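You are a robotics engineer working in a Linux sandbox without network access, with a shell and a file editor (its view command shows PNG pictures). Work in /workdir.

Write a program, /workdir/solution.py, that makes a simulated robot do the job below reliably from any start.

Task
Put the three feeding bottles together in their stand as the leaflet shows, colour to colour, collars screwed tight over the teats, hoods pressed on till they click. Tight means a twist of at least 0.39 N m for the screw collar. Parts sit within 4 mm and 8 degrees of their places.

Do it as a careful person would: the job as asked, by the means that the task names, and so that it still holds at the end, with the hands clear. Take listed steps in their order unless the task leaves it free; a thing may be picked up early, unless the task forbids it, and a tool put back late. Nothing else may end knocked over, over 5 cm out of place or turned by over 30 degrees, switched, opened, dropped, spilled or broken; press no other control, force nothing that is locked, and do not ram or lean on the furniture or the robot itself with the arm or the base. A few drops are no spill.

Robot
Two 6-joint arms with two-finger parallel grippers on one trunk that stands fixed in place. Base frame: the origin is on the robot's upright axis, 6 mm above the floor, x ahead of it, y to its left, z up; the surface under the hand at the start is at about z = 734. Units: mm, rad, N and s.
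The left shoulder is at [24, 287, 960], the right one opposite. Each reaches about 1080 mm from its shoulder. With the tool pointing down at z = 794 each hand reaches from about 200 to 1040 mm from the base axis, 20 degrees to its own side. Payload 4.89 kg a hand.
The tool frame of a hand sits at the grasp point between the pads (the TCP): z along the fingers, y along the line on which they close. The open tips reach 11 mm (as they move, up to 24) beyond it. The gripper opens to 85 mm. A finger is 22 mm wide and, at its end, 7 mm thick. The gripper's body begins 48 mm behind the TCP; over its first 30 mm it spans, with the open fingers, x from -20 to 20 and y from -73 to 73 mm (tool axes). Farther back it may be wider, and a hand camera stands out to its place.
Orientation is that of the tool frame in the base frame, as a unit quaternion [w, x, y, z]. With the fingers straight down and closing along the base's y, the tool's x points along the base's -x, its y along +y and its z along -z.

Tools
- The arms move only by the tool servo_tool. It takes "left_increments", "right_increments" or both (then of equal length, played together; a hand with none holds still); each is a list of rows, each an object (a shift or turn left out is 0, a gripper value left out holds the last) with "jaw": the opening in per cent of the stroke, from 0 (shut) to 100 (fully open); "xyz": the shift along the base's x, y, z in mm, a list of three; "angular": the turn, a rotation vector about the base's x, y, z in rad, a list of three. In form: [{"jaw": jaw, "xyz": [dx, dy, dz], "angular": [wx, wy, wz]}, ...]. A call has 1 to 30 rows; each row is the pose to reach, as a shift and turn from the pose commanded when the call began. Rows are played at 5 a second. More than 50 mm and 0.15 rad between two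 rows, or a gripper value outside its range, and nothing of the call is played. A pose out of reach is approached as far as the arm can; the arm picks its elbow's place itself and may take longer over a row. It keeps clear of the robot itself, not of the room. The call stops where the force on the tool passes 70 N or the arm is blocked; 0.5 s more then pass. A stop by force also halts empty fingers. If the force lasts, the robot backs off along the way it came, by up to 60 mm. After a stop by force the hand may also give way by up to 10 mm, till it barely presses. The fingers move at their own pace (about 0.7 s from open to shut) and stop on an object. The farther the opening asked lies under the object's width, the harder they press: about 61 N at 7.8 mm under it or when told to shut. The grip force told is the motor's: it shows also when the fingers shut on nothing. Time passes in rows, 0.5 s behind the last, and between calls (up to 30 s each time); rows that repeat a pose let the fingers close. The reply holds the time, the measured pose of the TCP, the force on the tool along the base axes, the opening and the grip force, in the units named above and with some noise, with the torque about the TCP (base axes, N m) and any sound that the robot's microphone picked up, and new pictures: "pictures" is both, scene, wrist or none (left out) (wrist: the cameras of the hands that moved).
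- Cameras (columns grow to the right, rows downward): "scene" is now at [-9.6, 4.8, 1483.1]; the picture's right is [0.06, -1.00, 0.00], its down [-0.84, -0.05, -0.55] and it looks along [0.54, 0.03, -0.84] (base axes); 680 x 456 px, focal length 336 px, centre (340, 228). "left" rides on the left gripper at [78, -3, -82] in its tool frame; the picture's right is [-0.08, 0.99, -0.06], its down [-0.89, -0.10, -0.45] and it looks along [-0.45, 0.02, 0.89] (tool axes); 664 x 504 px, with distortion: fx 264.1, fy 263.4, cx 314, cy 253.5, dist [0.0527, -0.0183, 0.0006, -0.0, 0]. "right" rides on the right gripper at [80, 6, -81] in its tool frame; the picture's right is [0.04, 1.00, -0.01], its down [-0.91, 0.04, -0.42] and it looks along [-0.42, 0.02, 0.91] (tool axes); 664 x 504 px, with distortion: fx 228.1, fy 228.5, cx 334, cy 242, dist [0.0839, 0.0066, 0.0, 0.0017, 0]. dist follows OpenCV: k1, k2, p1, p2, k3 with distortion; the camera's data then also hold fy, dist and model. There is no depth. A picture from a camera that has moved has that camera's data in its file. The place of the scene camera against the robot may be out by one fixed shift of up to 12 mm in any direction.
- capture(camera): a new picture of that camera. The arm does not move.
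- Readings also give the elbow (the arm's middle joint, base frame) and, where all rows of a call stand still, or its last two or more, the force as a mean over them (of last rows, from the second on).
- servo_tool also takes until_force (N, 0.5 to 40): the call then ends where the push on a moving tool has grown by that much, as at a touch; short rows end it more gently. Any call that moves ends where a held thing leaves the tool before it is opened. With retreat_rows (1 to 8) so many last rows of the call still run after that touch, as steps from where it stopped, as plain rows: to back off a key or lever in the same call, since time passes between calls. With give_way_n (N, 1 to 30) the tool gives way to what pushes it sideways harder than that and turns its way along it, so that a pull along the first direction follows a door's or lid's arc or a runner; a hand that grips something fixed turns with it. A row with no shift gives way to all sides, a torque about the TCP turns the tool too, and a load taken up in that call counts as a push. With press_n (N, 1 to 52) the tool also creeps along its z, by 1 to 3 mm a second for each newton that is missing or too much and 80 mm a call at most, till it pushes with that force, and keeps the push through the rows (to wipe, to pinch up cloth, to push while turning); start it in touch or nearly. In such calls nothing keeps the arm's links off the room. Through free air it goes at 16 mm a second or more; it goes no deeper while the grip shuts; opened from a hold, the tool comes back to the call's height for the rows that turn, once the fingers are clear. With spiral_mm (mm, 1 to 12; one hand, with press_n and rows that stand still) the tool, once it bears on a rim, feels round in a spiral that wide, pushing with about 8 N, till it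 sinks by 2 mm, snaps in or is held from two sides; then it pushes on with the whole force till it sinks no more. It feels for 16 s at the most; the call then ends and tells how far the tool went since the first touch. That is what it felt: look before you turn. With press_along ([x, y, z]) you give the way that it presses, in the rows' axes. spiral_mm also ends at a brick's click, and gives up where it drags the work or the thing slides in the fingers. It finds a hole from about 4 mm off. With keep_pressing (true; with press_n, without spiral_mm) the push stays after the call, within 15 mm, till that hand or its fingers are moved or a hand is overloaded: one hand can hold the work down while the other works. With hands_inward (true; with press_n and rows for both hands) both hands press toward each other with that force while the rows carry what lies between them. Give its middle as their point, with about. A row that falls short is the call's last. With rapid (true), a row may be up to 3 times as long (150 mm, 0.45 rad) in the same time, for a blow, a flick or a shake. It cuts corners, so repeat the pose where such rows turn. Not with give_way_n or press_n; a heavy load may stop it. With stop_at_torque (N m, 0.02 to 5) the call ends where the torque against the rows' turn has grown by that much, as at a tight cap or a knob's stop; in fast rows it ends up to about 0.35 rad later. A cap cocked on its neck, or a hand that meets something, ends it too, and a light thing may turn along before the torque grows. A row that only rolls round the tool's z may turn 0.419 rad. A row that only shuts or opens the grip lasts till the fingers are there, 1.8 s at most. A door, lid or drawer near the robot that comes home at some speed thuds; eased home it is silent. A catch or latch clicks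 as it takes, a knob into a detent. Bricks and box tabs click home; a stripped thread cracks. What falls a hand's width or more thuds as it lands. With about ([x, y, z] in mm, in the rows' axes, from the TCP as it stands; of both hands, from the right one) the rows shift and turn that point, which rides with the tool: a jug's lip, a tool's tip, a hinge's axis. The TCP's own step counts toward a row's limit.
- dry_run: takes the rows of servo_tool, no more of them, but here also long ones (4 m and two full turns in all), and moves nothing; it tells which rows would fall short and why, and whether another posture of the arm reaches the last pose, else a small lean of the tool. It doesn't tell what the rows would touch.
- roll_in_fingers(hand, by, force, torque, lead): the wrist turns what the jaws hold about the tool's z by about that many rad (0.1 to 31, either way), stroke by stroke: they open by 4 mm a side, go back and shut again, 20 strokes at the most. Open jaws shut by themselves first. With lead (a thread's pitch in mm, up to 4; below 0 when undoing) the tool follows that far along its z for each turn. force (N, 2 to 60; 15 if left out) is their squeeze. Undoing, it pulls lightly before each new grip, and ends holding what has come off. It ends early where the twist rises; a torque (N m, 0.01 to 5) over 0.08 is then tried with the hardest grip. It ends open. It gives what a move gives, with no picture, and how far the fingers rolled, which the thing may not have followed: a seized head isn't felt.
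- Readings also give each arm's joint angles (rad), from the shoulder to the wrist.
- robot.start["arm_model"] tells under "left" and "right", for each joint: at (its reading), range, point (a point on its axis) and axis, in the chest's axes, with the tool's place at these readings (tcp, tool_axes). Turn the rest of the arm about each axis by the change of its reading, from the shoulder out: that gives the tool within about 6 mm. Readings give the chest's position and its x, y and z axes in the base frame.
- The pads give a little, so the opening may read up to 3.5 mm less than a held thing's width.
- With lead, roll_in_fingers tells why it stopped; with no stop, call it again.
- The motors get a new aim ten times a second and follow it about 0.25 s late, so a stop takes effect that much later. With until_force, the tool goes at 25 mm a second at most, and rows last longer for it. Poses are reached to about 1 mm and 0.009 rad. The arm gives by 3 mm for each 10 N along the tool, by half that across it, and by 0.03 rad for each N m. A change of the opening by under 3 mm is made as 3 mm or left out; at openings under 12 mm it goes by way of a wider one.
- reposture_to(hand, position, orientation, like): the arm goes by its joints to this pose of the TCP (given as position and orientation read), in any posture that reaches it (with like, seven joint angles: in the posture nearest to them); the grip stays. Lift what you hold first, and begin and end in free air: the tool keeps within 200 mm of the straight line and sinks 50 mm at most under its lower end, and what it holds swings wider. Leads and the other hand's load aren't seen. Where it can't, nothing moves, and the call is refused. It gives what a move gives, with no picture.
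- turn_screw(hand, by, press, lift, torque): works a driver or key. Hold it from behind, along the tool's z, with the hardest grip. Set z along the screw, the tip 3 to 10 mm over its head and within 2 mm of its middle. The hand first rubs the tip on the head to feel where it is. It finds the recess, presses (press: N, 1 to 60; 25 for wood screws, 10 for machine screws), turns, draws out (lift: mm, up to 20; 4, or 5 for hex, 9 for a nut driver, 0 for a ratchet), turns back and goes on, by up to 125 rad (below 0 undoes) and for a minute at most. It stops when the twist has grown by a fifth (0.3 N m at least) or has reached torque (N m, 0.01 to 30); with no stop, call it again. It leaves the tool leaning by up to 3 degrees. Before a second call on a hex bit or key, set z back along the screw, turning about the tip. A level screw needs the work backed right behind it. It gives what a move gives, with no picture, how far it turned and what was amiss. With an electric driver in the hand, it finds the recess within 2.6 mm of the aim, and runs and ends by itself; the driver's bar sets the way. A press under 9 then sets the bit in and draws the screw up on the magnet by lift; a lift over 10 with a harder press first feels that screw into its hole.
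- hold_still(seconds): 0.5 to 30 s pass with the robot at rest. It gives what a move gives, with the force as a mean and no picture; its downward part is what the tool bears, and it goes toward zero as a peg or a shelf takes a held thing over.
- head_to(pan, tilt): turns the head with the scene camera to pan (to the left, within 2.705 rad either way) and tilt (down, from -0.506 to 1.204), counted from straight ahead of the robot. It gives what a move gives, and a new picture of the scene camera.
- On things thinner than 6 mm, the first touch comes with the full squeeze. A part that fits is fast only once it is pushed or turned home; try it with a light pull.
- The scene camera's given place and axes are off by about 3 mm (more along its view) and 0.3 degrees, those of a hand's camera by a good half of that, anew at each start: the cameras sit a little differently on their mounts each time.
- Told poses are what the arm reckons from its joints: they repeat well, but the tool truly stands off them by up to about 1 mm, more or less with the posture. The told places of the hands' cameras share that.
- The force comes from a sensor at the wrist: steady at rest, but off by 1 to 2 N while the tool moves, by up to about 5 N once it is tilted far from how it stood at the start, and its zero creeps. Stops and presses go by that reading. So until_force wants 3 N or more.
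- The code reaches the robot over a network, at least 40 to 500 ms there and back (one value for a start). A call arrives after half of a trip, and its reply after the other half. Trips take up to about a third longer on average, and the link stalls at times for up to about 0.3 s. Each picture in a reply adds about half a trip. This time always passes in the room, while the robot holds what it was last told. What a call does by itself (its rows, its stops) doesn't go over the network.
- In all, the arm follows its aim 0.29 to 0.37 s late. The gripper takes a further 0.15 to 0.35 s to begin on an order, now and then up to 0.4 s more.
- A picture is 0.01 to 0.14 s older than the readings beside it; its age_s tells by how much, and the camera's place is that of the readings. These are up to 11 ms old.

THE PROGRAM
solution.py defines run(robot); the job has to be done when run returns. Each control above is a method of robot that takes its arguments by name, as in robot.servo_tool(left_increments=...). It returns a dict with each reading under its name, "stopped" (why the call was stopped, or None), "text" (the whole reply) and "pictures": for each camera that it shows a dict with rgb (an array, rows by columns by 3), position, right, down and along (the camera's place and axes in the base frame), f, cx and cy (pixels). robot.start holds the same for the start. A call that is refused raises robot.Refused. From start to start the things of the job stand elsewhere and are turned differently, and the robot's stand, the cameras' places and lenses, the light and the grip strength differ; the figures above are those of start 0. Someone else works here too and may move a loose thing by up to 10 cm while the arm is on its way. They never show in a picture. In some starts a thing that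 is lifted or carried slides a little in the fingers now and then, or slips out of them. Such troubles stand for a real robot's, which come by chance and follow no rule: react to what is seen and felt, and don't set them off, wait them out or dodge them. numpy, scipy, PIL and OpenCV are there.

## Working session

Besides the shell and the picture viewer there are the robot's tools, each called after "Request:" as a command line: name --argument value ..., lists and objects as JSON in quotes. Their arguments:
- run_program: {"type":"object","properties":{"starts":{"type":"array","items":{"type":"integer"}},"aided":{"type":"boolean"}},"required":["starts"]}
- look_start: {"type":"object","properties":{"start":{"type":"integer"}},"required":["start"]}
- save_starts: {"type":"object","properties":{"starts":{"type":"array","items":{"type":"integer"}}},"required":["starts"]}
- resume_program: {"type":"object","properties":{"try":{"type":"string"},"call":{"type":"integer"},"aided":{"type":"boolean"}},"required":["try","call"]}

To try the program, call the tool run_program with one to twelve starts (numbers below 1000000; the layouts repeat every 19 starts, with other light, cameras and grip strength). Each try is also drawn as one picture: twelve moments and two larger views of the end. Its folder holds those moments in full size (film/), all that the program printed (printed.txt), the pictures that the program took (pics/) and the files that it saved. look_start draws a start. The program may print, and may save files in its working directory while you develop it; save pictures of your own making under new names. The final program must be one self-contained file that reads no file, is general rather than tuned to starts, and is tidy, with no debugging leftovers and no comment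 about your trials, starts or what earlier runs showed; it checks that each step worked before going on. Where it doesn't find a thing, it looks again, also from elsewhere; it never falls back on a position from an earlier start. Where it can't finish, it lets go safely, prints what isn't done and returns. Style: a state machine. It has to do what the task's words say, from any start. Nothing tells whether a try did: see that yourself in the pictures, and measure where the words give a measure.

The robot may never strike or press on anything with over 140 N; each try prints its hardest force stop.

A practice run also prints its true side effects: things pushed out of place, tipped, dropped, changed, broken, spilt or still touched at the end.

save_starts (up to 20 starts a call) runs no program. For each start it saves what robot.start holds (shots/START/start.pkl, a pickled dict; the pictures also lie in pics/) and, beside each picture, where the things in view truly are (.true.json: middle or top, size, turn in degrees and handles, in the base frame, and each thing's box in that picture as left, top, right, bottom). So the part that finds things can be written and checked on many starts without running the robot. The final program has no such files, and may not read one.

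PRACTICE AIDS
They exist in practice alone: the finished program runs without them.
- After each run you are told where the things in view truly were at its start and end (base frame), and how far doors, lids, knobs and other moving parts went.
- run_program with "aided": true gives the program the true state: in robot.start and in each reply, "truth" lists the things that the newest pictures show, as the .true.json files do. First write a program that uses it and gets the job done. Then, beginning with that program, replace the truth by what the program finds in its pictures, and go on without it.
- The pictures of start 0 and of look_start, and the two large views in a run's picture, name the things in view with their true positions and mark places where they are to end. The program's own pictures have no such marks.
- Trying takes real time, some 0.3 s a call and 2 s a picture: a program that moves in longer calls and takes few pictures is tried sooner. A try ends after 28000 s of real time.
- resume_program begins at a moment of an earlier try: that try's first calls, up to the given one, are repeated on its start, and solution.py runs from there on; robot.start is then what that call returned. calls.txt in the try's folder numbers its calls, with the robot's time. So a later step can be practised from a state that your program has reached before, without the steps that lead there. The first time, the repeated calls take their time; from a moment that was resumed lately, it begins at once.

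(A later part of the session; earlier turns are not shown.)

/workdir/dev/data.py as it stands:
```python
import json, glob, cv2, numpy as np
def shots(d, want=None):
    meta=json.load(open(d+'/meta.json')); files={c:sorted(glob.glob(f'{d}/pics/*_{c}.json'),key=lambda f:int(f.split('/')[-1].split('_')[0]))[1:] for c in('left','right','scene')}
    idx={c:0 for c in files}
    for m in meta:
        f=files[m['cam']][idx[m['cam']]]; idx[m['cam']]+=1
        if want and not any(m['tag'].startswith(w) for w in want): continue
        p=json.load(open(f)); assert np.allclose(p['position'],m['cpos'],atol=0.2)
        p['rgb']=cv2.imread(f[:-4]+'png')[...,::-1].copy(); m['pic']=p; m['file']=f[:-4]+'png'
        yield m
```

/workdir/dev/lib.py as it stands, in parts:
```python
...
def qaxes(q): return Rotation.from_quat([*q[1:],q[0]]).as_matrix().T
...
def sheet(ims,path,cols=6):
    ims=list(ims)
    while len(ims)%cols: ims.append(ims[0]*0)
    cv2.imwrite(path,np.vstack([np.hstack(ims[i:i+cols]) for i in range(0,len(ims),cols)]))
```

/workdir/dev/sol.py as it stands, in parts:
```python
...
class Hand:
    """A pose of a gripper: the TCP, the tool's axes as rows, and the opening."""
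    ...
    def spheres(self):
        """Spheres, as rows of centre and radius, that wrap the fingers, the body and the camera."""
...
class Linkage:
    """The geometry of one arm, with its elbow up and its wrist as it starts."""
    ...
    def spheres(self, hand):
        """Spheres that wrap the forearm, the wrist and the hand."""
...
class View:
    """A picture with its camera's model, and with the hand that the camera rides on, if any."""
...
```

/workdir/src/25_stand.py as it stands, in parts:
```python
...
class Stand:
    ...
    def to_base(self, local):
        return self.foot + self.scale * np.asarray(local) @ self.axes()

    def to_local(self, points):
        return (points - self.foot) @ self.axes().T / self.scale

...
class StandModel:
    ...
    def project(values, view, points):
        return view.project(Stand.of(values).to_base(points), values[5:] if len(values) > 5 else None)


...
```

```bash
cd /workdir && cat >> dev/lib.py <<'EOF'
import glob,os
def run_views(d, mount=None):
    """yield (call number, meta dict with 'view', 'pic', 'truth') for a run folder"""
    st,rec=pickle.load(open(d+'/rec.pkl','rb'))
    files={c:sorted(glob.glob(f'{d}/pics/*_{c}.json'),key=lambda f:int(f.split('/')[-1].split('_')[0]))[1:] for c in('left','right','scene')}
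    idx={c:0 for c in files}; out={}
    mounts={}
    if os.path.exists(d+'/job.pkl'): mounts=pickle.load(open(d+'/job.pkl','rb'))
    for n,(name,k,r) in enumerate(rec,1):
        for c,p in r['pictures'].items():
            f=files[c][idx[c]]; idx[c]+=1
            out[n]=dict(n=n,cam=c,file=f[:-4]+'png',pic=p,r=r,truth=r.get('truth'),mount=mounts.get(c,np.zeros(6)))
    return out
def load(m,mount=None):
    if 'view' not in m:
        assert np.allclose(json.load(open(m['file'][:-3]+'json'))['position'],m['pic']['position'],atol=.3)
        m['pic']['rgb']=cv2.imread(m['file'])[...,::-1].copy(); c=m['cam']; r=m['r']
        hand=None if c=='scene' else Hand(np.array(r[c+'_position']),qaxes(r[c+'_orientation']),r[c+'_finger_gap'])
        m['view']=View(m['pic'],hand,m['mount'] if mount is None else mount)
    return m
EOF
cat > dev/t10.py <<'EOF'
from lib import *
V=run_views('/workdir/runs/014_start0')
print(sorted(V)[:200])
st,rec=pickle.load(open('/workdir/runs/014_start0/rec.pkl','rb'))
for n in (153,164,167,172,182,185,190,200,208,213,218,220,238,243,245,337,342,344,419,423):
    if n in V:
        print(n,[(t['name'][-6:],t['centre'],t['tilt']) for t in V[n]['truth'] if abs(t['centre'][1])<40 and t['centre'][0]>400])
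print(V[172]['truth'][0])
EOF
python3 dev/t10.py; awk '$1>=164 && $1<=172' runs/014_start0/log.txt | cut -c1-220;  awk '$1>=213 && $1<=262' runs/014_start0/log.txt | cut -c1-260
```

```text
[5, 7, 9, 11, 13, 15, 18, 20, 22, 24, 26, 29, 31, 33, 36, 38, 40, 43, 45, 51, 54, 59, 61, 63, 69, 72, 77, 79, 81, 87, 90, 95, 98, 100, 107, 110, 115, 117, 119, 126, 129, 134, 136, 138, 145, 148, 153, 156, 158, 164, 167, 172, 174, 176, 182, 185, 190, 192, 194, 200, 203, 208, 213, 218, 220, 238, 243, 245, 337, 342, 344, 411, 413, 419, 421, 423, 425, 427, 429, 431, 433, 436, 438, 440, 442, 444, 446, 448, 451, 453, 455, 457, 459, 461, 463, 465, 467, 469, 471, 474, 476, 478, 480, 482, 484, 486, 489, 491, 493, 495, 497, 499, 501, 503, 505, 507, 509, 512, 514, 516, 518, 520, 522, 524, 527, 529, 531, 533]
153 [(' stand', [534.0, 12.0, 748.0], 0), ('bottle', [625.0, -5.0, 788.0], 0), ('x teat', [625.0, -5.0, 854.0], 0), ('bottle', [533.0, 7.0, 788.0], 0), ('x teat', [443.0, 20.0, 854.0], 0), ('bottle', [442.0, 19.0, 788.0], 0), ('x teat', [534.0, 8.0, 854.0], 0), ('eaflet', [840.0, 25.0, 866.0], 0)]
164 [(' stand', [534.0, 12.0, 748.0], 0), ('bottle', [625.0, -5.0, 788.0], 0), ('x teat', [625.0, -5.0, 854.0], 0), ('bottle', [533.0, 7.0, 788.0], 0), ('x teat', [443.0, 20.0, 854.0], 0), ('bottle', [442.0, 19.0, 788.0], 0), ('x teat', [534.0, 8.0, 854.0], 0), ('collar', [674.0, -35.0, 911.0], 0), ('eaflet', [840.0, 25.0, 866.0], 0)]
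167 [(' stand', [534.0, 12.0, 748.0], 0), ('bottle', [625.0, -5.0, 788.0], 0), ('x teat', [625.0, -5.0, 854.0], 0), ('bottle', [533.0, 7.0, 788.0], 0), ('x teat', [443.0, 20.0, 854.0], 0), ('bottle', [442.0, 19.0, 788.0], 0), ('x teat', [534.0, 8.0, 854.0], 0), ('collar', [624.0, -5.0, 860.0], 1), ('eaflet', [840.0, 25.0, 866.0], 0)]
172 [(' stand', [534.0, 12.0, 748.0], 0), ('bottle', [623.0, -4.0, 788.0], 0), ('x teat', [623.0, -3.0, 854.0], 0), ('bottle', [533.0, 7.0, 788.0], 0), ('x teat', [443.0, 20.0, 854.0], 0), ('bottle', [442.0, 19.0, 788.0], 0), ('x teat', [534.0, 8.0, 854.0], 0), ('collar', [623.0, -4.0, 843.0], 0), ('eaflet', [840.0, 25.0, 866.0], 0)]
182 [(' stand', [534.0, 12.0, 748.0], 0), ('bottle', [623.0, -4.0, 788.0], 0), ('x teat', [623.0, -3.0, 854.0], 0), ('bottle', [533.0, 7.0, 788.0], 0), ('x teat', [443.0, 20.0, 854.0], 0), ('bottle', [442.0, 19.0, 788.0], 0), ('x teat', [534.0, 8.0, 854.0], 0), ('collar', [623.0, -4.0, 843.0], 0), ('collar', [584.0, -23.0, 911.0], 0), ('eaflet', [840.0, 25.0, 866.0], 0)]
185 [(' stand', [534.0, 12.0, 748.0], 0), ('bottle', [623.0, -4.0, 788.0], 0), ('x teat', [623.0, -3.0, 854.0], 0), ('bottle', [533.0, 7.0, 788.0], 0), ('x teat', [443.0, 20.0, 854.0], 0), ('bottle', [442.0, 19.0, 788.0], 0), ('x teat', [534.0, 8.0, 854.0], 0), ('collar', [623.0, -4.0, 843.0], 0), ('collar', [534.0, 9.0, 860.0], 3), ('eaflet', [840.0, 25.0, 866.0], 0)]
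190 [(' stand', [534.0, 12.0, 748.0], 0), ('bottle', [622.0, -4.0, 788.0], 0), ('x teat', [623.0, -3.0, 854.0], 0), ('bottle', [531.0, 10.0, 788.0], 0), ('x teat', [442.0, 20.0, 854.0], 0), ('bottle', [442.0, 20.0, 788.0], 0), ('x teat', [531.0, 9.0, 854.0], 0), ('collar', [622.0, -4.0, 843.0], 0), ('collar', [531.0, 10.0, 843.0], 0), ('eaflet', [840.0, 25.0, 866.0], 0)]
200 [(' stand', [534.0, 12.0, 748.0], 0), ('bottle', [622.0, -4.0, 788.0], 0), ('x teat', [623.0, -3.0, 854.0], 0), ('bottle', [531.0, 10.0, 788.0], 0), ('x teat', [442.0, 20.0, 854.0], 0), ('bottle', [442.0, 20.0, 788.0], 0), ('x teat', [531.0, 9.0, 854.0], 0), ('collar', [622.0, -4.0, 843.0], 0), ('collar', [531.0, 10.0, 843.0], 0), ('collar', [494.0, -10.0, 912.0], 0), ('eaflet', [840.0, 25.0, 866.0], 0)]
208 [(' stand', [534.0, 12.0, 748.0], 0), ('bottle', [622.0, -4.0, 788.0], 0), ('x teat', [623.0, -3.0, 854.0], 0), ('bottle', [531.0, 10.0, 788.0], 0), ('x teat', [440.0, 20.0, 854.0], 0), ('bottle', [441.0, 21.0, 788.0], 0), ('x teat', [531.0, 9.0, 854.0], 0), ('collar', [622.0, -4.0, 843.0], 0), ('collar', [531.0, 10.0, 843.0], 0), ('collar', [441.0, 21.0, 843.0], 0), ('eaflet', [840.0, 25.0, 866.0], 0)]
213 [(' stand', [534.0, 12.0, 748.0], 0), ('bottle', [622.0, -4.0, 788.0], 0), ('x teat', [623.0, -3.0, 854.0], 0), ('bottle', [531.0, 10.0, 788.0], 0), ('x teat', [440.0, 20.0, 854.0], 0), ('bottle', [441.0, 21.0, 788.0], 0), ('x teat', [531.0, 9.0, 854.0], 0), ('collar', [622.0, -4.0, 843.0], 0), ('collar', [531.0, 10.0, 843.0], 0), ('collar', [441.0, 21.0, 843.0], 0), ('eaflet', [840.0, 25.0, 866.0], 0)]
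218 [(' stand', [534.0, 12.0, 748.0], 0), ('bottle', [623.0, -3.0, 788.0], 0), ('x teat', [623.0, -3.0, 854.0], 0), ('bottle', [531.0, 10.0, 788.0], 0), ('x teat', [440.0, 20.0, 854.0], 0), ('bottle', [441.0, 21.0, 788.0], 0), ('x teat', [531.0, 9.0, 854.0], 0), ('collar', [623.0, -3.0, 843.0], 0), ('collar', [531.0, 10.0, 843.0], 0), ('collar', [441.0, 21.0, 843.0], 0), ('eaflet', [840.0, 25.0, 866.0], 0)]
220 [(' stand', [534.0, 12.0, 748.0], 0), ('bottle', [623.0, -3.0, 788.0], 0), ('x teat', [623.0, -3.0, 854.0], 0), ('bottle', [531.0, 10.0, 788.0], 0), ('x teat', [440.0, 20.0, 854.0], 0), ('bottle', [441.0, 21.0, 788.0], 0), ('x teat', [531.0, 9.0, 854.0], 0), ('collar', [623.0, -3.0, 843.0], 0), ('collar', [531.0, 10.0, 843.0], 0), ('collar', [441.0, 21.0, 843.0], 0), ('eaflet', [840.0, 25.0, 866.0], 0)]
238 [(' stand', [534.0, 12.0, 748.0], 0), ('bottle', [623.0, -4.0, 788.0], 0), ('x teat', [624.0, -3.0, 854.0], 0), ('bottle', [531.0, 10.0, 788.0], 0), ('x teat', [440.0, 20.0, 854.0], 0), ('bottle', [441.0, 21.0, 788.0], 0), ('x teat', [531.0, 9.0, 854.0], 0), ('collar', [623.0, -4.0, 843.0], 0), ('collar', [531.0, 10.0, 843.0], 0), ('collar', [441.0, 21.0, 843.0], 0), ('eaflet', [840.0, 25.0, 866.0], 0)]
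243 [(' stand', [534.0, 12.0, 748.0], 0), ('bottle', [623.0, -4.0, 788.0], 0), ('x teat', [624.0, -3.0, 854.0], 0), ('bottle', [531.0, 10.0, 788.0], 0), ('x teat', [440.0, 20.0, 854.0], 0), ('bottle', [441.0, 21.0, 788.0], 0), ('x teat', [531.0, 9.0, 854.0], 0), ('collar', [623.0, -4.0, 843.0], 0), ('collar', [531.0, 10.0, 843.0], 0), ('collar', [441.0, 21.0, 843.0], 0), ('eaflet', [840.0, 25.0, 866.0], 0)]
245 [(' stand', [534.0, 12.0, 748.0], 0), ('bottle', [623.0, -4.0, 788.0], 0), ('x teat', [624.0, -3.0, 854.0], 0), ('bottle', [531.0, 10.0, 788.0], 0), ('x teat', [440.0, 20.0, 854.0], 0), ('bottle', [441.0, 21.0, 788.0], 0), ('x teat', [531.0, 9.0, 854.0], 0), ('collar', [623.0, -4.0, 843.0], 0), ('collar', [531.0, 10.0, 843.0], 0), ('collar', [441.0, 21.0, 843.0], 0), ('eaflet', [840.0, 25.0, 866.0], 0)]
337 [(' stand', [534.0, 16.0, 748.0], 0), ('bottle', [624.0, 1.0, 788.0], 0), ('x teat', [625.0, 1.0, 854.0], 0), ('bottle', [531.0, 9.0, 788.0], 0), ('x teat', [441.0, 23.0, 854.0], 0), ('bottle', [442.0, 24.0, 788.0], 0), ('x teat', [531.0, 8.0, 854.0], 0), ('collar', [624.0, 1.0, 843.0], 0), ('collar', [531.0, 9.0, 837.0], 0), ('collar', [442.0, 24.0, 843.0], 0), ('eaflet', [840.0, 25.0, 866.0], 0)]
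342 [(' stand', [534.0, 16.0, 748.0], 0), ('bottle', [624.0, 1.0, 788.0], 0), ('x teat', [625.0, 1.0, 854.0], 0), ('bottle', [531.0, 9.0, 788.0], 0), ('x teat', [442.0, 24.0, 854.0], 0), ('bottle', [443.0, 25.0, 788.0], 0), ('x teat', [531.0, 8.0, 854.0], 0), ('collar', [624.0, 1.0, 843.0], 0), ('collar', [531.0, 9.0, 837.0], 0), ('collar', [443.0, 25.0, 843.0], 0), ('eaflet', [840.0, 25.0, 866.0], 0)]
344 [(' stand', [534.0, 16.0, 748.0], 0), ('bottle', [624.0, 1.0, 788.0], 0), ('x teat', [625.0, 1.0, 854.0], 0), ('bottle', [531.0, 9.0, 788.0], 0), ('x teat', [442.0, 24.0, 854.0], 0), ('bottle', [443.0, 25.0, 788.0], 0), ('x teat', [531.0, 8.0, 854.0], 0), ('collar', [624.0, 1.0, 843.0], 0), ('collar', [531.0, 9.0, 837.0], 0), ('collar', [443.0, 25.0, 843.0], 0), ('eaflet', [840.0, 25.0, 866.0], 0)]
419 [(' stand', [535.0, 16.0, 748.0], 0), ('bottle', [625.0, 1.0, 788.0], 0), ('x teat', [625.0, 1.0, 854.0], 0), ('bottle', [532.0, 9.0, 788.0], 0), ('x teat', [442.0, 24.0, 854.0], 0), ('bottle', [443.0, 24.0, 788.0], 0), ('x teat', [532.0, 9.0, 854.0], 0), ('collar', [625.0, 1.0, 843.0], 0), ('collar', [532.0, 9.0, 837.0], 0), ('collar', [443.0, 24.0, 837.0], 0), ('t hood', [493.0, -6.0, 927.0], 0), ('eaflet', [840.0, 25.0, 866.0], 0)]
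423 [(' stand', [535.0, 16.0, 748.0], 0), ('bottle', [625.0, 1.0, 788.0], 0), ('x teat', [625.0, 1.0, 854.0], 0), ('bottle', [532.0, 9.0, 788.0], 0), ('x teat', [442.0, 24.0, 854.0], 0), ('bottle', [443.0, 24.0, 788.0], 0), ('x teat', [532.0, 9.0, 854.0], 0), ('collar', [625.0, 1.0, 843.0], 0), ('collar', [532.0, 9.0, 837.0], 0), ('collar', [443.0, 24.0, 837.0], 0), ('t hood', [676.0, -26.0, 941.0], 0), ('eaflet', [840.0, 25.0, 866.0], 0)]
{'name': 'bottle stand', 'centre': [534.0, 12.0, 748.0], 'size': [284.0, 93.0, 28.0], 'yaw': 172.0, 'tilt': 0, 'foot_top_z': [734.0, 762.0]}
164 t378    . l 1  {'pictures': 'wrist'} [674.3 -35.6 922.5] F [-0.5 -0.1  0. ] Tz -0.01 g 54.7 59.4 j7 -0.073
164 t378 stand [534.7  12.  733.9] 0.73
164 t378 locate amber teat [624.7  -4.9 854. ] tilt 0.0 ERR [-0.3  0.1 -0. ] truetilt 0 shift [0.4 1.  0. ] 1.0
164 t378 inhand (array([-0.3, -0.1,  1.3]), 'pitch -0.6', 'ERR [ 0.4 -0.7 -0.9] truetilt 0', '0.88')
165 t380    . l 4   [624.9  -5.4 927.5] F [0.2 0.  0.3] Tz 0.0 g 54.7 60.3 j7 -0.073
166 t383    . l 12  {'until_force': 6.0} [624.9  -4.6 871.4] F [ 0.1 -0.1  0.6] Tz 0.0 g 54.7 59.5 j7 -0.08
167 t384    . l 1  {'pictures': 'wrist'} [624.9  -4.6 871.3] F [0.3 0.1 0.3] Tz 0.01 g 54.7 60.3 j7 -0.082
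167 t384 slid False 0.77 ERR [ 0.8  0.4 -1.1] truetilt 1
168 t388    . l 11  {'until_force': 4.0} [625.   -4.7 855.4] F [-0.5  0.1  1.3] Tz 0.0 g 54.7 60.1 j7 -0.082 TOUCH
168 t388 lowered True [ 0.2  0.1 -0.6] 
169 t389    . l 1 jaw  [625.   -4.8 855.4] F [-0.2  0.   0.5] Tz 0.0 g 68.3 0.1 j7 -0.073
170 t391    . l 3   [624.9  -4.7 895.3] F [0.2 0.4 0.1] Tz -0.01 g 68.3 0.0 j7 -0.073
171 t393    . l 3   [674.6 -33.8 915.1] F [-0.4  0.3  0. ] Tz 0.0 g 68.3 0.1 j7 -0.079
172 t394    . l 1  {'pictures': 'wrist'} [674.4 -33.7 915.1] F [-0.5  0.2  0.2] Tz -0.01 g 68.3 0.0 j7 -0.079
172 t394 locate pink collar [623.1  -3.7 843.5] tilt 0.0 ERR [0.1 0.3 0.5] truetilt 0 shift [-1.6  1.1  0. ] 0.96
172 t394 == PICK collar blue left
213 t484    . r 1  {'pictures': 'wrist'} [676.1  19.3 940.9] F [ 0.4 -1.   0.1] Tz -0.01 g 68.3 0.1 j7 0.002
213 t484 stand [534.5  11.7 733.9] 0.66
213 t484 locate pink collar [623.   -3.4 843.5] tilt 0.0 ERR [1.  0.6 0.5] truetilt 0 shift [-0.7  2.4  0. ] 0.94
214 t489    . r 14   [624.9  -9.6 913.6] F [ 0.5 -0.4 -1.6] Tz 0.04 g 68.3 0.0 j7 -1.688
215 t495    . r 25  {'until_force': 6.0} [624.   -9.7 791.7] F [ 1.5 -1.2 -1.6] Tz 0.12 g 68.3 0.1 j7 -1.688
216 t497    . r 1 jaw  [624.2  -9.8 792. ] F [ 1.2 -1.3 -1.5] Tz 0.08 g 53.6 59.9 j7 -1.688
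217 t501    . l 15   [631.   51.4 930.7] F [-0.1  0.2  0.2] Tz -0.02 g 67.7 0.2 j7 1.813
218 t502    . l 1  {'pictures': 'wrist'} [631.   51.6 930.9] F [-0.1  0.4  0.4] Tz -0.01 g 67.7 0.0 j7 1.813
219 t504    . l 3   [623.9  -6.  932.1] F [-0.2  0.2  0. ] Tz -0.02 g 67.7 0.2 j7 1.897
220 t506    . l 1  {'pictures': 'wrist'} [624.   -5.8 932.3] F [-0.1  0.4  0.4] Tz -0.01 g 67.7 0.1 j7 1.895
220 t506 locate pink collar [622.6  -3.2 843.1] tilt 0.0 ERR [-0.4 -0.2  0.1] truetilt 0 shift [-1.1  2.6 -0.5] 0.82
221 t510    . l 16  {'until_force': 6.0} [622.3  -3.1 853.9] F [0.  0.1 0.5] Tz 0.01 g 67.7 0.2 j7 1.901
222 t512    . l 6   [622.5  -3.2 854.1] F [-0.3  0.1  0.5] Tz -0.01 g 68.0 0.1 j7 2.602
223 t514    . l 1   [622.5  -3.2 854.1] F [-0.4  0.2  0.5] Tz -0.01 g 67.7 0.0 j7 2.59
224 t516    . l 1 jaw  [622.6  -3.1 854.3] F [0.  0.1 0.4] Tz -0.01 g 54.7 60.7 j7 2.59
225 t522    . l 24  {'press_n': 8, 'stop_at_torque': 0.3} [622.9  -3.3 853.5] F [ 0.2 -0.2  0.8] Tz 0.12 g 54.7 59.7 j7 1.22 stopped in row 24 (left hand): the torque grew by the amount asked; the commanded pose is now the measured one
226 t523    . l 2   [623.   -3.3 853.5] F [-0.5  0.2  1.3] Tz 0.1 g 54.7 60.3 j7 1.22
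227 t524    . l 1   [623.   -3.4 853.6] F [ 0.1 -0.1  1. ] Tz 0.43 g 54.7 60.5 j7 1.199
228 t526    . l 2   [623.   -3.4 853.6] F [0.6 0.4 0.7] Tz 0.34 g 54.7 60.3 j7 1.196
229 t527    . l 1   [623.   -3.6 853.7] F [ 0.4 -0.8  0.7] Tz 0.69 g 54.7 60.3 j7 1.173
230 t528    . l 2   [622.9  -3.6 853.7] F [ 0.  -0.4  0.6] Tz 0.72 g 54.7 60.2 j7 1.166
230 t528 TWIST 0.73
231 t530    . l 1 jaw  [623.2  -2.  852.6] F [ 0.5  3.4 -1.1] Tz 0.09 g 68.3 0.0 j7 1.148
232 t532    . l 3   [623.6  -3.1 893.2] F [0.1 0.3 0.2] Tz 0.0 g 68.3 0.0 j7 1.148
233 t536    . l 16   [ 419.3  559.7 1054.3] F [0.4 0.  0.2] Tz -0.01 g 68.3 0.0 j7 -0.728
234 t538    . r 1 jaw  [624.2 -10.  792. ] F [ 1.2 -1.4 -2.2] Tz 0.07 g 68.0 0.0 j7 -1.672
235 t540    . r 8   [623.9 -10.1 901.5] F [ 1.  -0.6 -2. ] Tz 0.06 g 68.0 0.0 j7 -1.672
235 t540 == TIGHTEN tighten blue left
236 t540    . dry_run every row is in reach
237 t545    . r 13   [584.2  35.4 941.8] F [ 0.  -1.6  0.4] Tz -0.01 g 68.0 0.0 j7 0.002
238 t546    . r 1  {'pictures': 'wrist'} [584.4  35.5 941.9] F [ 0.2 -1.7  0.4] Tz -0.01 g 68.0 0.0 j7 -0.002
238 t546 stand [534.4  12.1 733.9] 0.62
238 t546 locate blue collar [531.6   9.8 843.5] tilt 0.0 ERR [ 0.6 -0.2  0.5] truetilt 0 shift [-2.2  3.1  0. ] 0.76
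239 t550    . r 12   [531.    2.4 911.6] F [ 1.9  0.  -2.1] Tz 0.22 g 68.0 0.2 j7 -0.956
240 t556    . r 25  {'until_force': 6.0} [530.3   2.6 790.2] F [ 1.1 -0.1 -2.1] Tz 0.13 g 68.0 0.1 j7 -0.953
241 t558    . r 1 jaw  [530.4   2.5 790.4] F [ 1.3 -0.5 -1.8] Tz 0.15 g 53.2 59.7 j7 -0.955
242 t563    . l 16   [581.5 -25.  932.3] F [-0.5  0.2  0.5] Tz -0.02 g 68.3 0.1 j7 -0.094
243 t565    . l 1  {'pictures': 'wrist'} [581.5 -25.6 931.1] F [-0.1  0.1  0.4] Tz 0.0 g 68.3 0.0 j7 -0.093
244 t567    . l 3   [533.6   6.5 932.2] F [ 0.4 -0.3  0.4] Tz -0.01 g 68.3 0.0 j7 -0.101
245 t568    . l 1  {'pictures': 'wrist'} [533.7   6.2 932.1] F [ 0.3 -0.3  0.2] Tz -0.01 g 68.3 0.0 j7 -0.099
245 t568 locate blue collar [531.3   9.6 842.7] tilt 0.0 ERR [ 0.3 -0.4 -0.3] truetilt 0 shift [-2.5  2.8 -0.8] 0.64
246 t573    . l 16  {'until_force': 6.0} [531.3  10.1 853.8] F [-0.1  0.   1.1] Tz -0.01 g 68.3 0.1 j7 -0.105
247 t575    . l 6   [531.5   9.7 854.2] F [0.2 0.2 0.4] Tz -0.01 g 68.3 0.0 j7 0.597
248 t576    . l 1   [531.5   9.7 854.2] F [0.2 0.  0.3] Tz -0.01 g 68.3 0.1 j7 0.595
249 t579    . l 1 jaw  [531.4   9.1 854.2] F [-0.5  2.4  3. ] Tz -0.01 g 54.7 59.8 j7 0.597
250 t585    . l 24  {'press_n': 8, 'stop_at_torque': 0.3} [531.7   9.4 853.5] F [-1.4  2.1  7.6] Tz 0.03 g 54.7 60.2 j7 -0.805
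251 t587    . l 1 jaw  [531.5   9.6 853.6] F [0.1 0.2 0.6] Tz -0.01 g 68.3 0.0 j7 -0.805
252 t590    . l 11   [531.4   9.  850.2] F [ 0.3 -0.1  0.4] Tz -0.02 g 68.3 0.0 j7 0.604
253 t591    . l 1   [531.4  10.1 853. ] F [-0.2  0.2  0.3] Tz -0.04 g 68.3 0.1 j7 0.599
254 t594    . l 1 jaw  [531.4   9.8 853.3] F [0.  0.3 0.6] Tz -0.04 g 54.7 60.3 j7 0.599
255 t599    . l 24  {'press_n': 8, 'stop_at_torque': 0.3} [531.8  10.  852.5] F [-2.1  0.9  7.7] Tz 0.01 g 54.7 60.4 j7 -0.808
256 t601    . l 1 jaw  [531.9  10.  852.5] F [0.1 0.  0.5] Tz -0.03 g 68.3 0.2 j7 -0.808
257 t605    . l 11   [530.1   9.5 849.3] F [0.2 0.2 0.4] Tz -0.01 g 68.3 0.1 j7 0.602
258 t606    . l 1   [531.3   9.4 852.5] F [ 0.1 -0.1  0.2] Tz -0.02 g 68.3 0.1 j7 0.599
259 t608    . l 1 jaw  [531.2  10.  852.6] F [-1.6  3.3  6.6] Tz -0.06 g 54.4 59.4 j7 0.597
260 t614    . l 24  {'press_n': 8, 'stop_at_torque': 0.3} [531.5   9.7 852.1] F [0.1 0.6 6.4] Tz 0.03 g 54.4 59.4 j7 -0.799
261 t616    . l 1 jaw  [531.5   9.8 852.2] F [ 0.2 -0.1  0.3] Tz -0.02 g 68.0 0.0 j7 -0.801
262 t619    . l 11   [531.2   9.  849.9] F [-0.4 -0.1  0.4] Tz -0.01 g 68.0 0.0 j7 0.604
```

```bash
cd /workdir && cat > dev/t10.py <<'EOF'
from lib import *
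V=run_views('/workdir/runs/014_start0')
st,rec=pickle.load(open('/workdir/runs/014_start0/rec.pkl','rb'))
def hand(n,c):
    r=rec[n-1][2]; return Hand(np.array(r[c+'_position']),qaxes(r[c+'_orientation']),r[c+'_finger_gap'])
for n in (224,226,231,249,250):
    a,b=hand(n,'left'),hand(n,'right')
    LA=Linkage(np.add(st['arm_model']['left']['point'][0],st['chest position'])); LB=Linkage(np.add(st['arm_model']['right']['point'][0],st['chest position']))
    A,B=LA.spheres(a),LB.spheres(b)
    d=np.linalg.norm(A[:,None,:3]-B[None,:,:3],axis=-1)-A[:,None,3]-B[None,:,3]
    i,j=np.unravel_index(d.argmin(),d.shape)
    print(n,np.degrees([a.yaw,b.yaw,b.pitch]),d.min(),a.to_local(A[i,:3]),A[i,3],b.to_local(B[j,:3]),B[j,3],'cam of holder in turner',a.to_local(b.to_base(np.array([80,6,-81.]))))
ims=[cv2.imread(V[n]['file']) for n in (218,220,243,245)]
sheet(ims,'/tmp/a.png',2)
EOF
python3 dev/t10.py
```

```text
224 [122.51 101.73  53.87] 11.54492833351511 [ 6.   30.35 15.3 ] 5.5 [ -0.    41.8  -31.47] 19.0 cam of holder in turner [109.94  47.84  78.85]
226 [ 43.9  101.03  53.9 ] 9.083670327804697 [  6.   -30.35  15.3 ] 5.5 [ -0.  -0. -68.] 21.0 cam of holder in turner [ 69.99 -97.25  78.17]
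231 [ 39.88 101.11  54.29] 6.679801946472203 [  6.   -37.15  11.86] 5.5 [  0.  -0. -68.] 21.0 cam of holder in turner [  64.4  -103.74   77.8 ]
249 [ 5.5  81.94 64.03] 15.15517009016601 [  6.   -30.35  15.3 ] 5.5 [  0.   0. -68.] 21.0 cam of holder in turner [  32.96 -110.37  100.  ]
250 [-74.73  81.89  63.96] 17.195522395988917 [ -6.   -30.35  15.3 ] 5.5 [  0.    41.6  -31.39] 19.0 cam of holder in turner [-103.2   -51.09   99.61]
```

View /tmp/a.png

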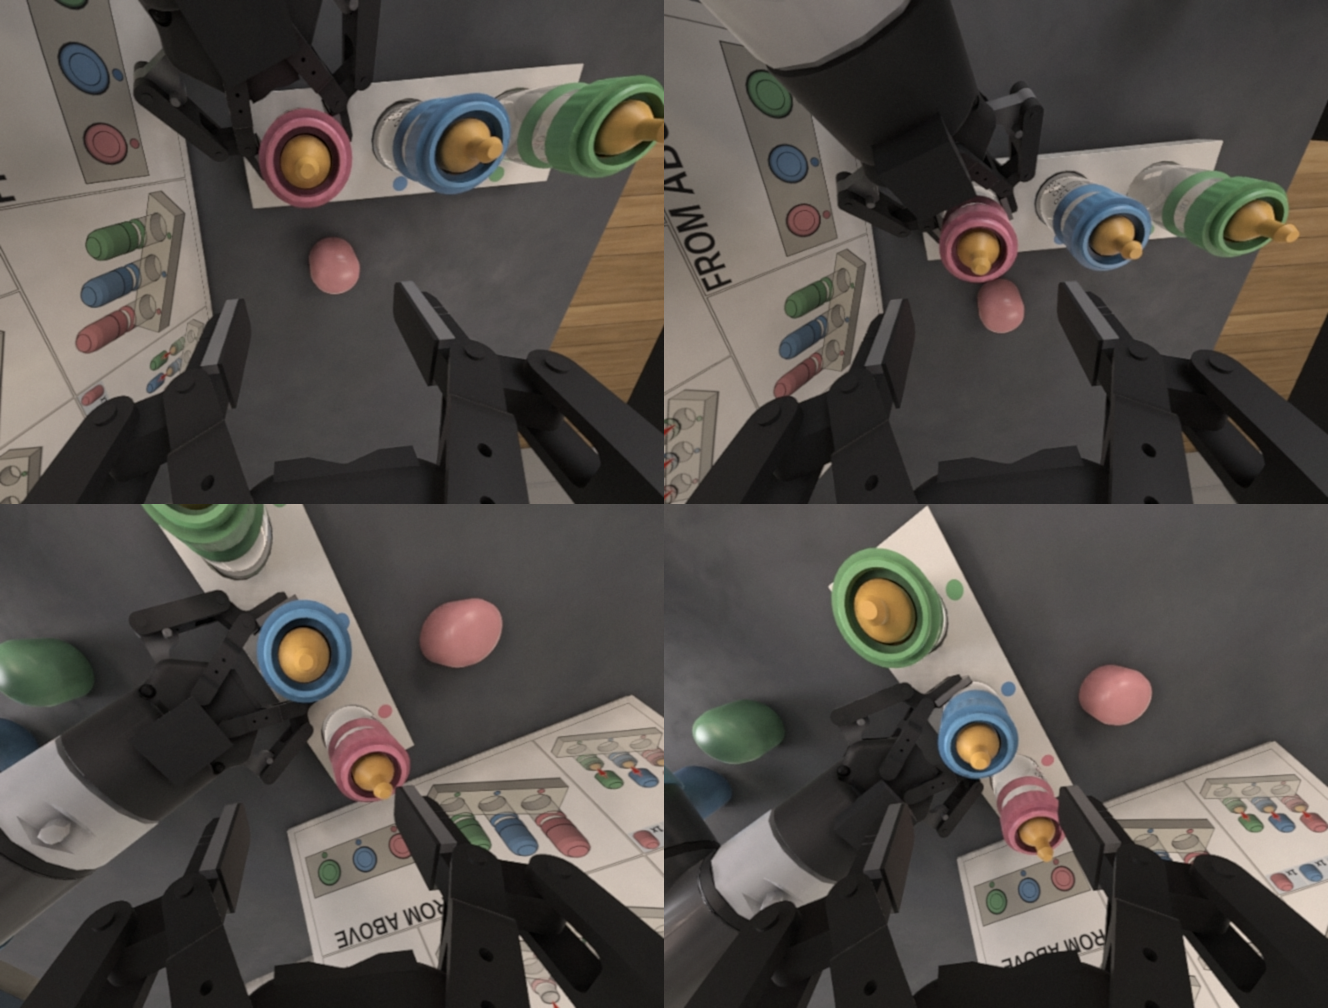

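```bash
cd /workdir && cat > dev/t10.py <<'EOF'
from lib import *
V=run_views('/workdir/runs/014_start0')
st,rec=pickle.load(open('/workdir/runs/014_start0/rec.pkl','rb'))
def hand(n,c):
    r=rec[n-1][2]; return Hand(np.array(r[c+'_position']),qaxes(r[c+'_orientation']),r[c+'_finger_gap'])
ims=[]
for n,(x,y) in ((218,(130,0)),(220,(140,40)),(243,(80,80)),(245,(110,150))):
    m=load(V[n]); im=(255*(m['pic']['rgb'][...,::-1]/255.)**0.45).astype(np.uint8)
    im=cv2.resize(im[y:y+220,x:x+260],None,fx=3,fy=3,interpolation=cv2.INTER_CUBIC)
    im=np.clip((im.astype(float)-60)*2.2,0,255).astype(np.uint8)
    ims.append(im)
sheet(ims,'/tmp/a.png',2)
EOF
python3 dev/t10.py
```

```text
(no output)
```

View /tmp/a.png

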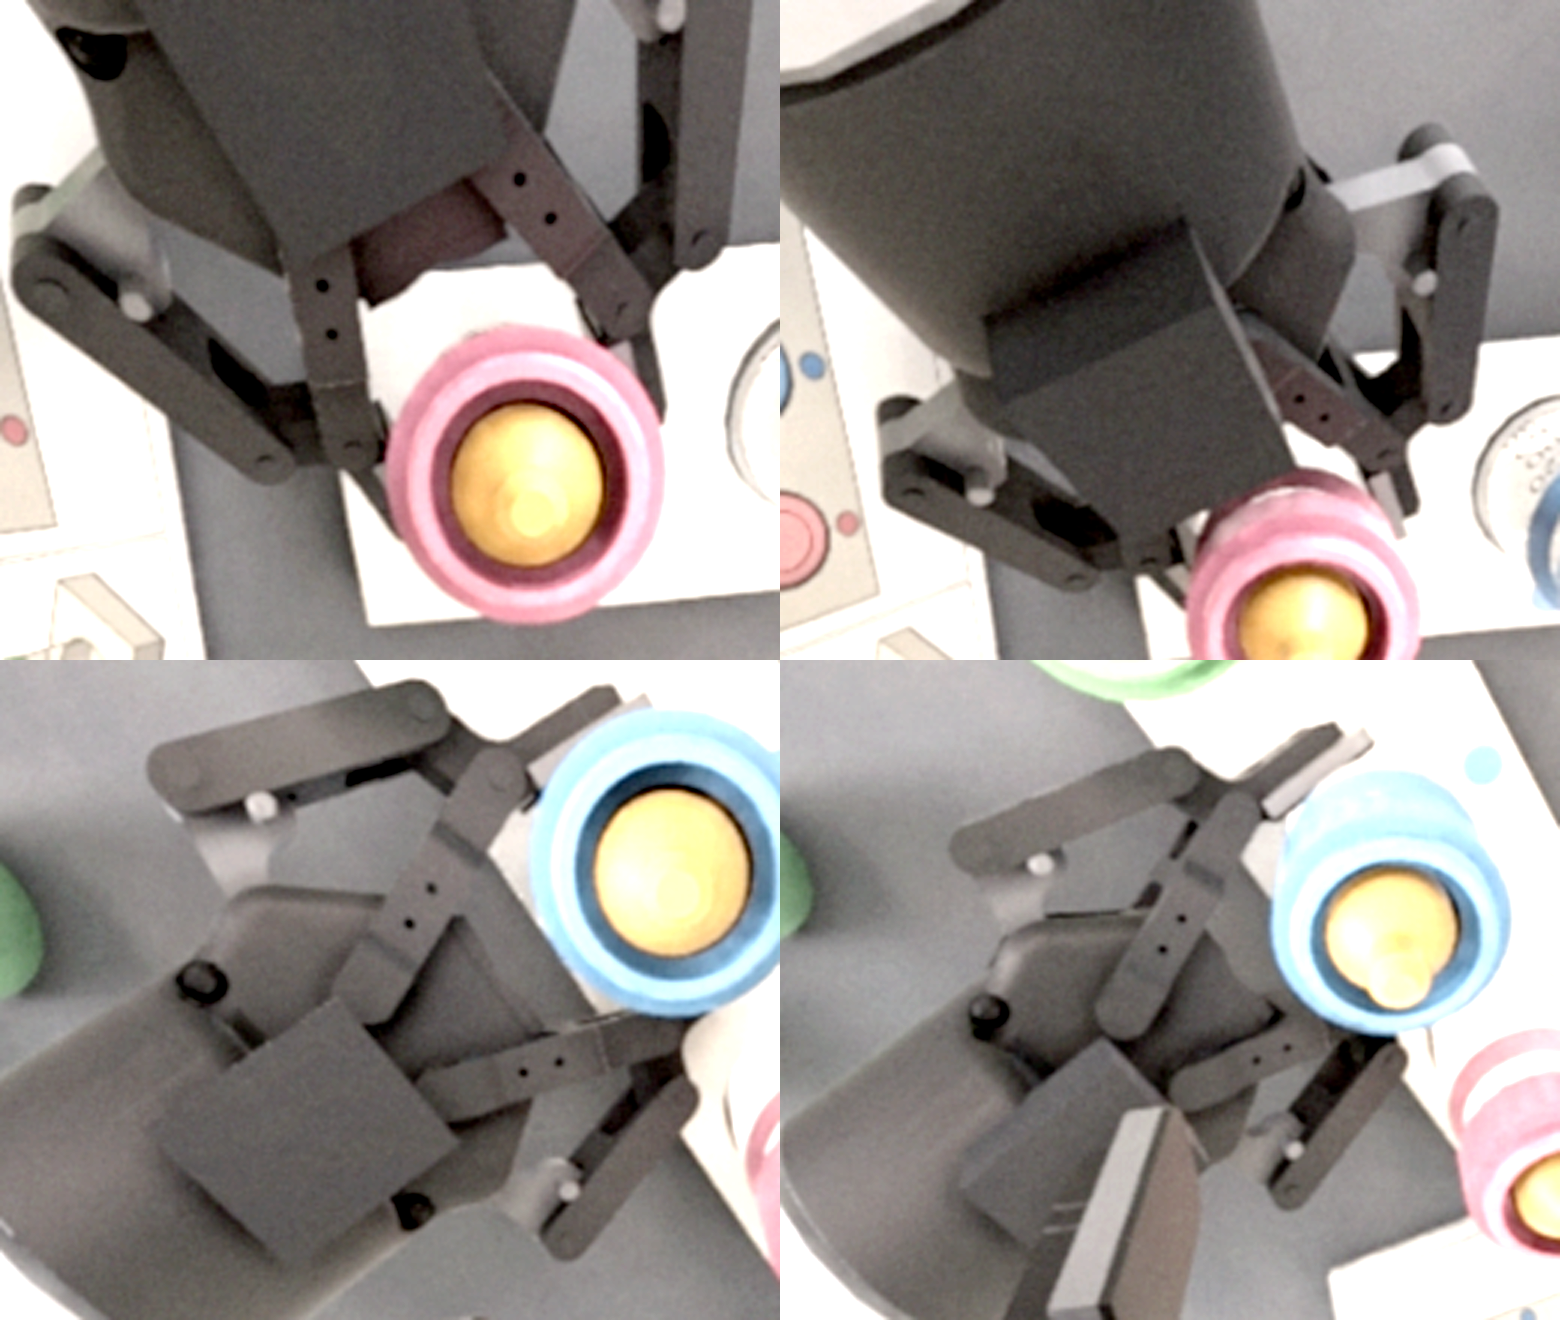

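```bash
cd /workdir && cat > dev/t10.py <<'EOF'
from lib import *
from scipy.optimize import least_squares
V=run_views('/workdir/runs/014_start0')
st,rec=pickle.load(open('/workdir/runs/014_start0/rec.pkl','rb'))
def hand(n,c):
    r=rec[n-1][2]; return Hand(np.array(r[c+'_position']),qaxes(r[c+'_orientation']),r[c+'_finger_gap'])
O={218:(130,0),220:(140,40),243:(80,80),245:(110,150)}
P={'FL':{218:(305,262),220:(345,548),243:(460,478)},'FR':{218:(505,155),220:(512,468),243:(340,340),245:(318,378)},'BL':{220:(215,408),243:(285,602)},'BR':{220:(435,298),243:(150,472),245:(180,525)},
 'knuckleL':{218:(55,292),220:(132,490),243:(568,585),245:(508,533)},'knuckleR':{220:(680,222),243:(180,110),245:(192,188)},'elbowL':{218:(265,462),220:(295,577)},'elbowR':{218:(700,238),220:(665,405),243:(420,45),245:(398,107)},
 'pinR':{218:(622,303),220:(602,450),243:(495,110),245:(455,155)},'screwR':{220:(515,192),243:(202,322),245:(208,355)}}
for k,obs in P.items():
    f=lambda p:np.concatenate([load(V[n])['view'].project(hand(n,'right').to_base(p))-(np.array(O[n])+(np.array(q)-1)/3) for n,q in obs.items()])
    r=least_squares(f,[-40,0,-80.]); print(k,r.x,np.abs(r.fun).max())
print(hand(218,'right').gap)
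EOF
python3 dev/t10.py; ls runs/014_start0/film runs/014_start7/film
```

```text
FL [-48.92 -14.98 -82.78] 2.4819585001886253
FR [-46.69  17.29 -81.79] 5.175943816298627
BL [ -49.35  -14.79 -119.47] 2.4051839065166973
BR [ -48.59   16.74 -118.97] 1.153663764923067
knuckleL [ -7.   -62.08 -76.56] 1.1323395055817969
knuckleR [ -7.04  64.47 -76.2 ] 3.185739015115132
elbowL [ -9.07 -51.4  -31.32] 0.46577137927542367
elbowR [ -5.    54.29 -27.38] 2.592187167169797
pinR [ -4.69  36.04 -21.66] 3.7869080535166404
screwR [ -9.44  33.73 -99.64] 1.8373164277052751
53.6
runs/014_start0/film:
00_0s.png
01_45s.png
02_77s.png
03_141s.png
04_225s.png
05_312s.png
06_482s.png
07_631s.png
08_785s.png
09_971s.png
10_1135s.png
11_1384s.png

runs/014_start7/film:
00_0s.png
01_39s.png
02_76s.png
03_133s.png
04_188s.png
05_260s.png
06_404s.png
07_573s.png
08_751s.png
09_883s.png
10_1031s.png
11_1180s.png
```

```bash
cd /workdir && sed -i "s/load(V\[n\])\['view'\]/load(V[n],np.array([-.5,1.2,1.7,0,0,0]))['view']/" dev/t10.py && python3 dev/t10.py; python3 -c "
import cv2
im=cv2.imread('/workdir/runs/014_start0/film/07_631s.png'); print(im.shape)"
```

```text
FL [-51.46 -15.52 -82.83] 2.2955282825773793
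FR [-49.08  16.14 -81.84] 6.671783145548943
BL [ -51.6   -15.12 -119.38] 1.9982474070060903
BR [ -50.57   15.77 -118.79] 1.3061520200981818
knuckleL [-10.16 -61.5  -76.69] 1.5291032109258254
knuckleR [ -9.68  62.53 -76.88] 3.140729268565508
elbowL [ -9.13 -52.54 -29.51] 0.4661230037380051
elbowR [ -8.17  52.37 -28.76] 1.5789731771539692
pinR [ -7.91  34.52 -23.22] 2.864829795950442
screwR [-12.19  32.42 -99.84] 1.5082118598103875
53.6
(400, 640, 3)
```

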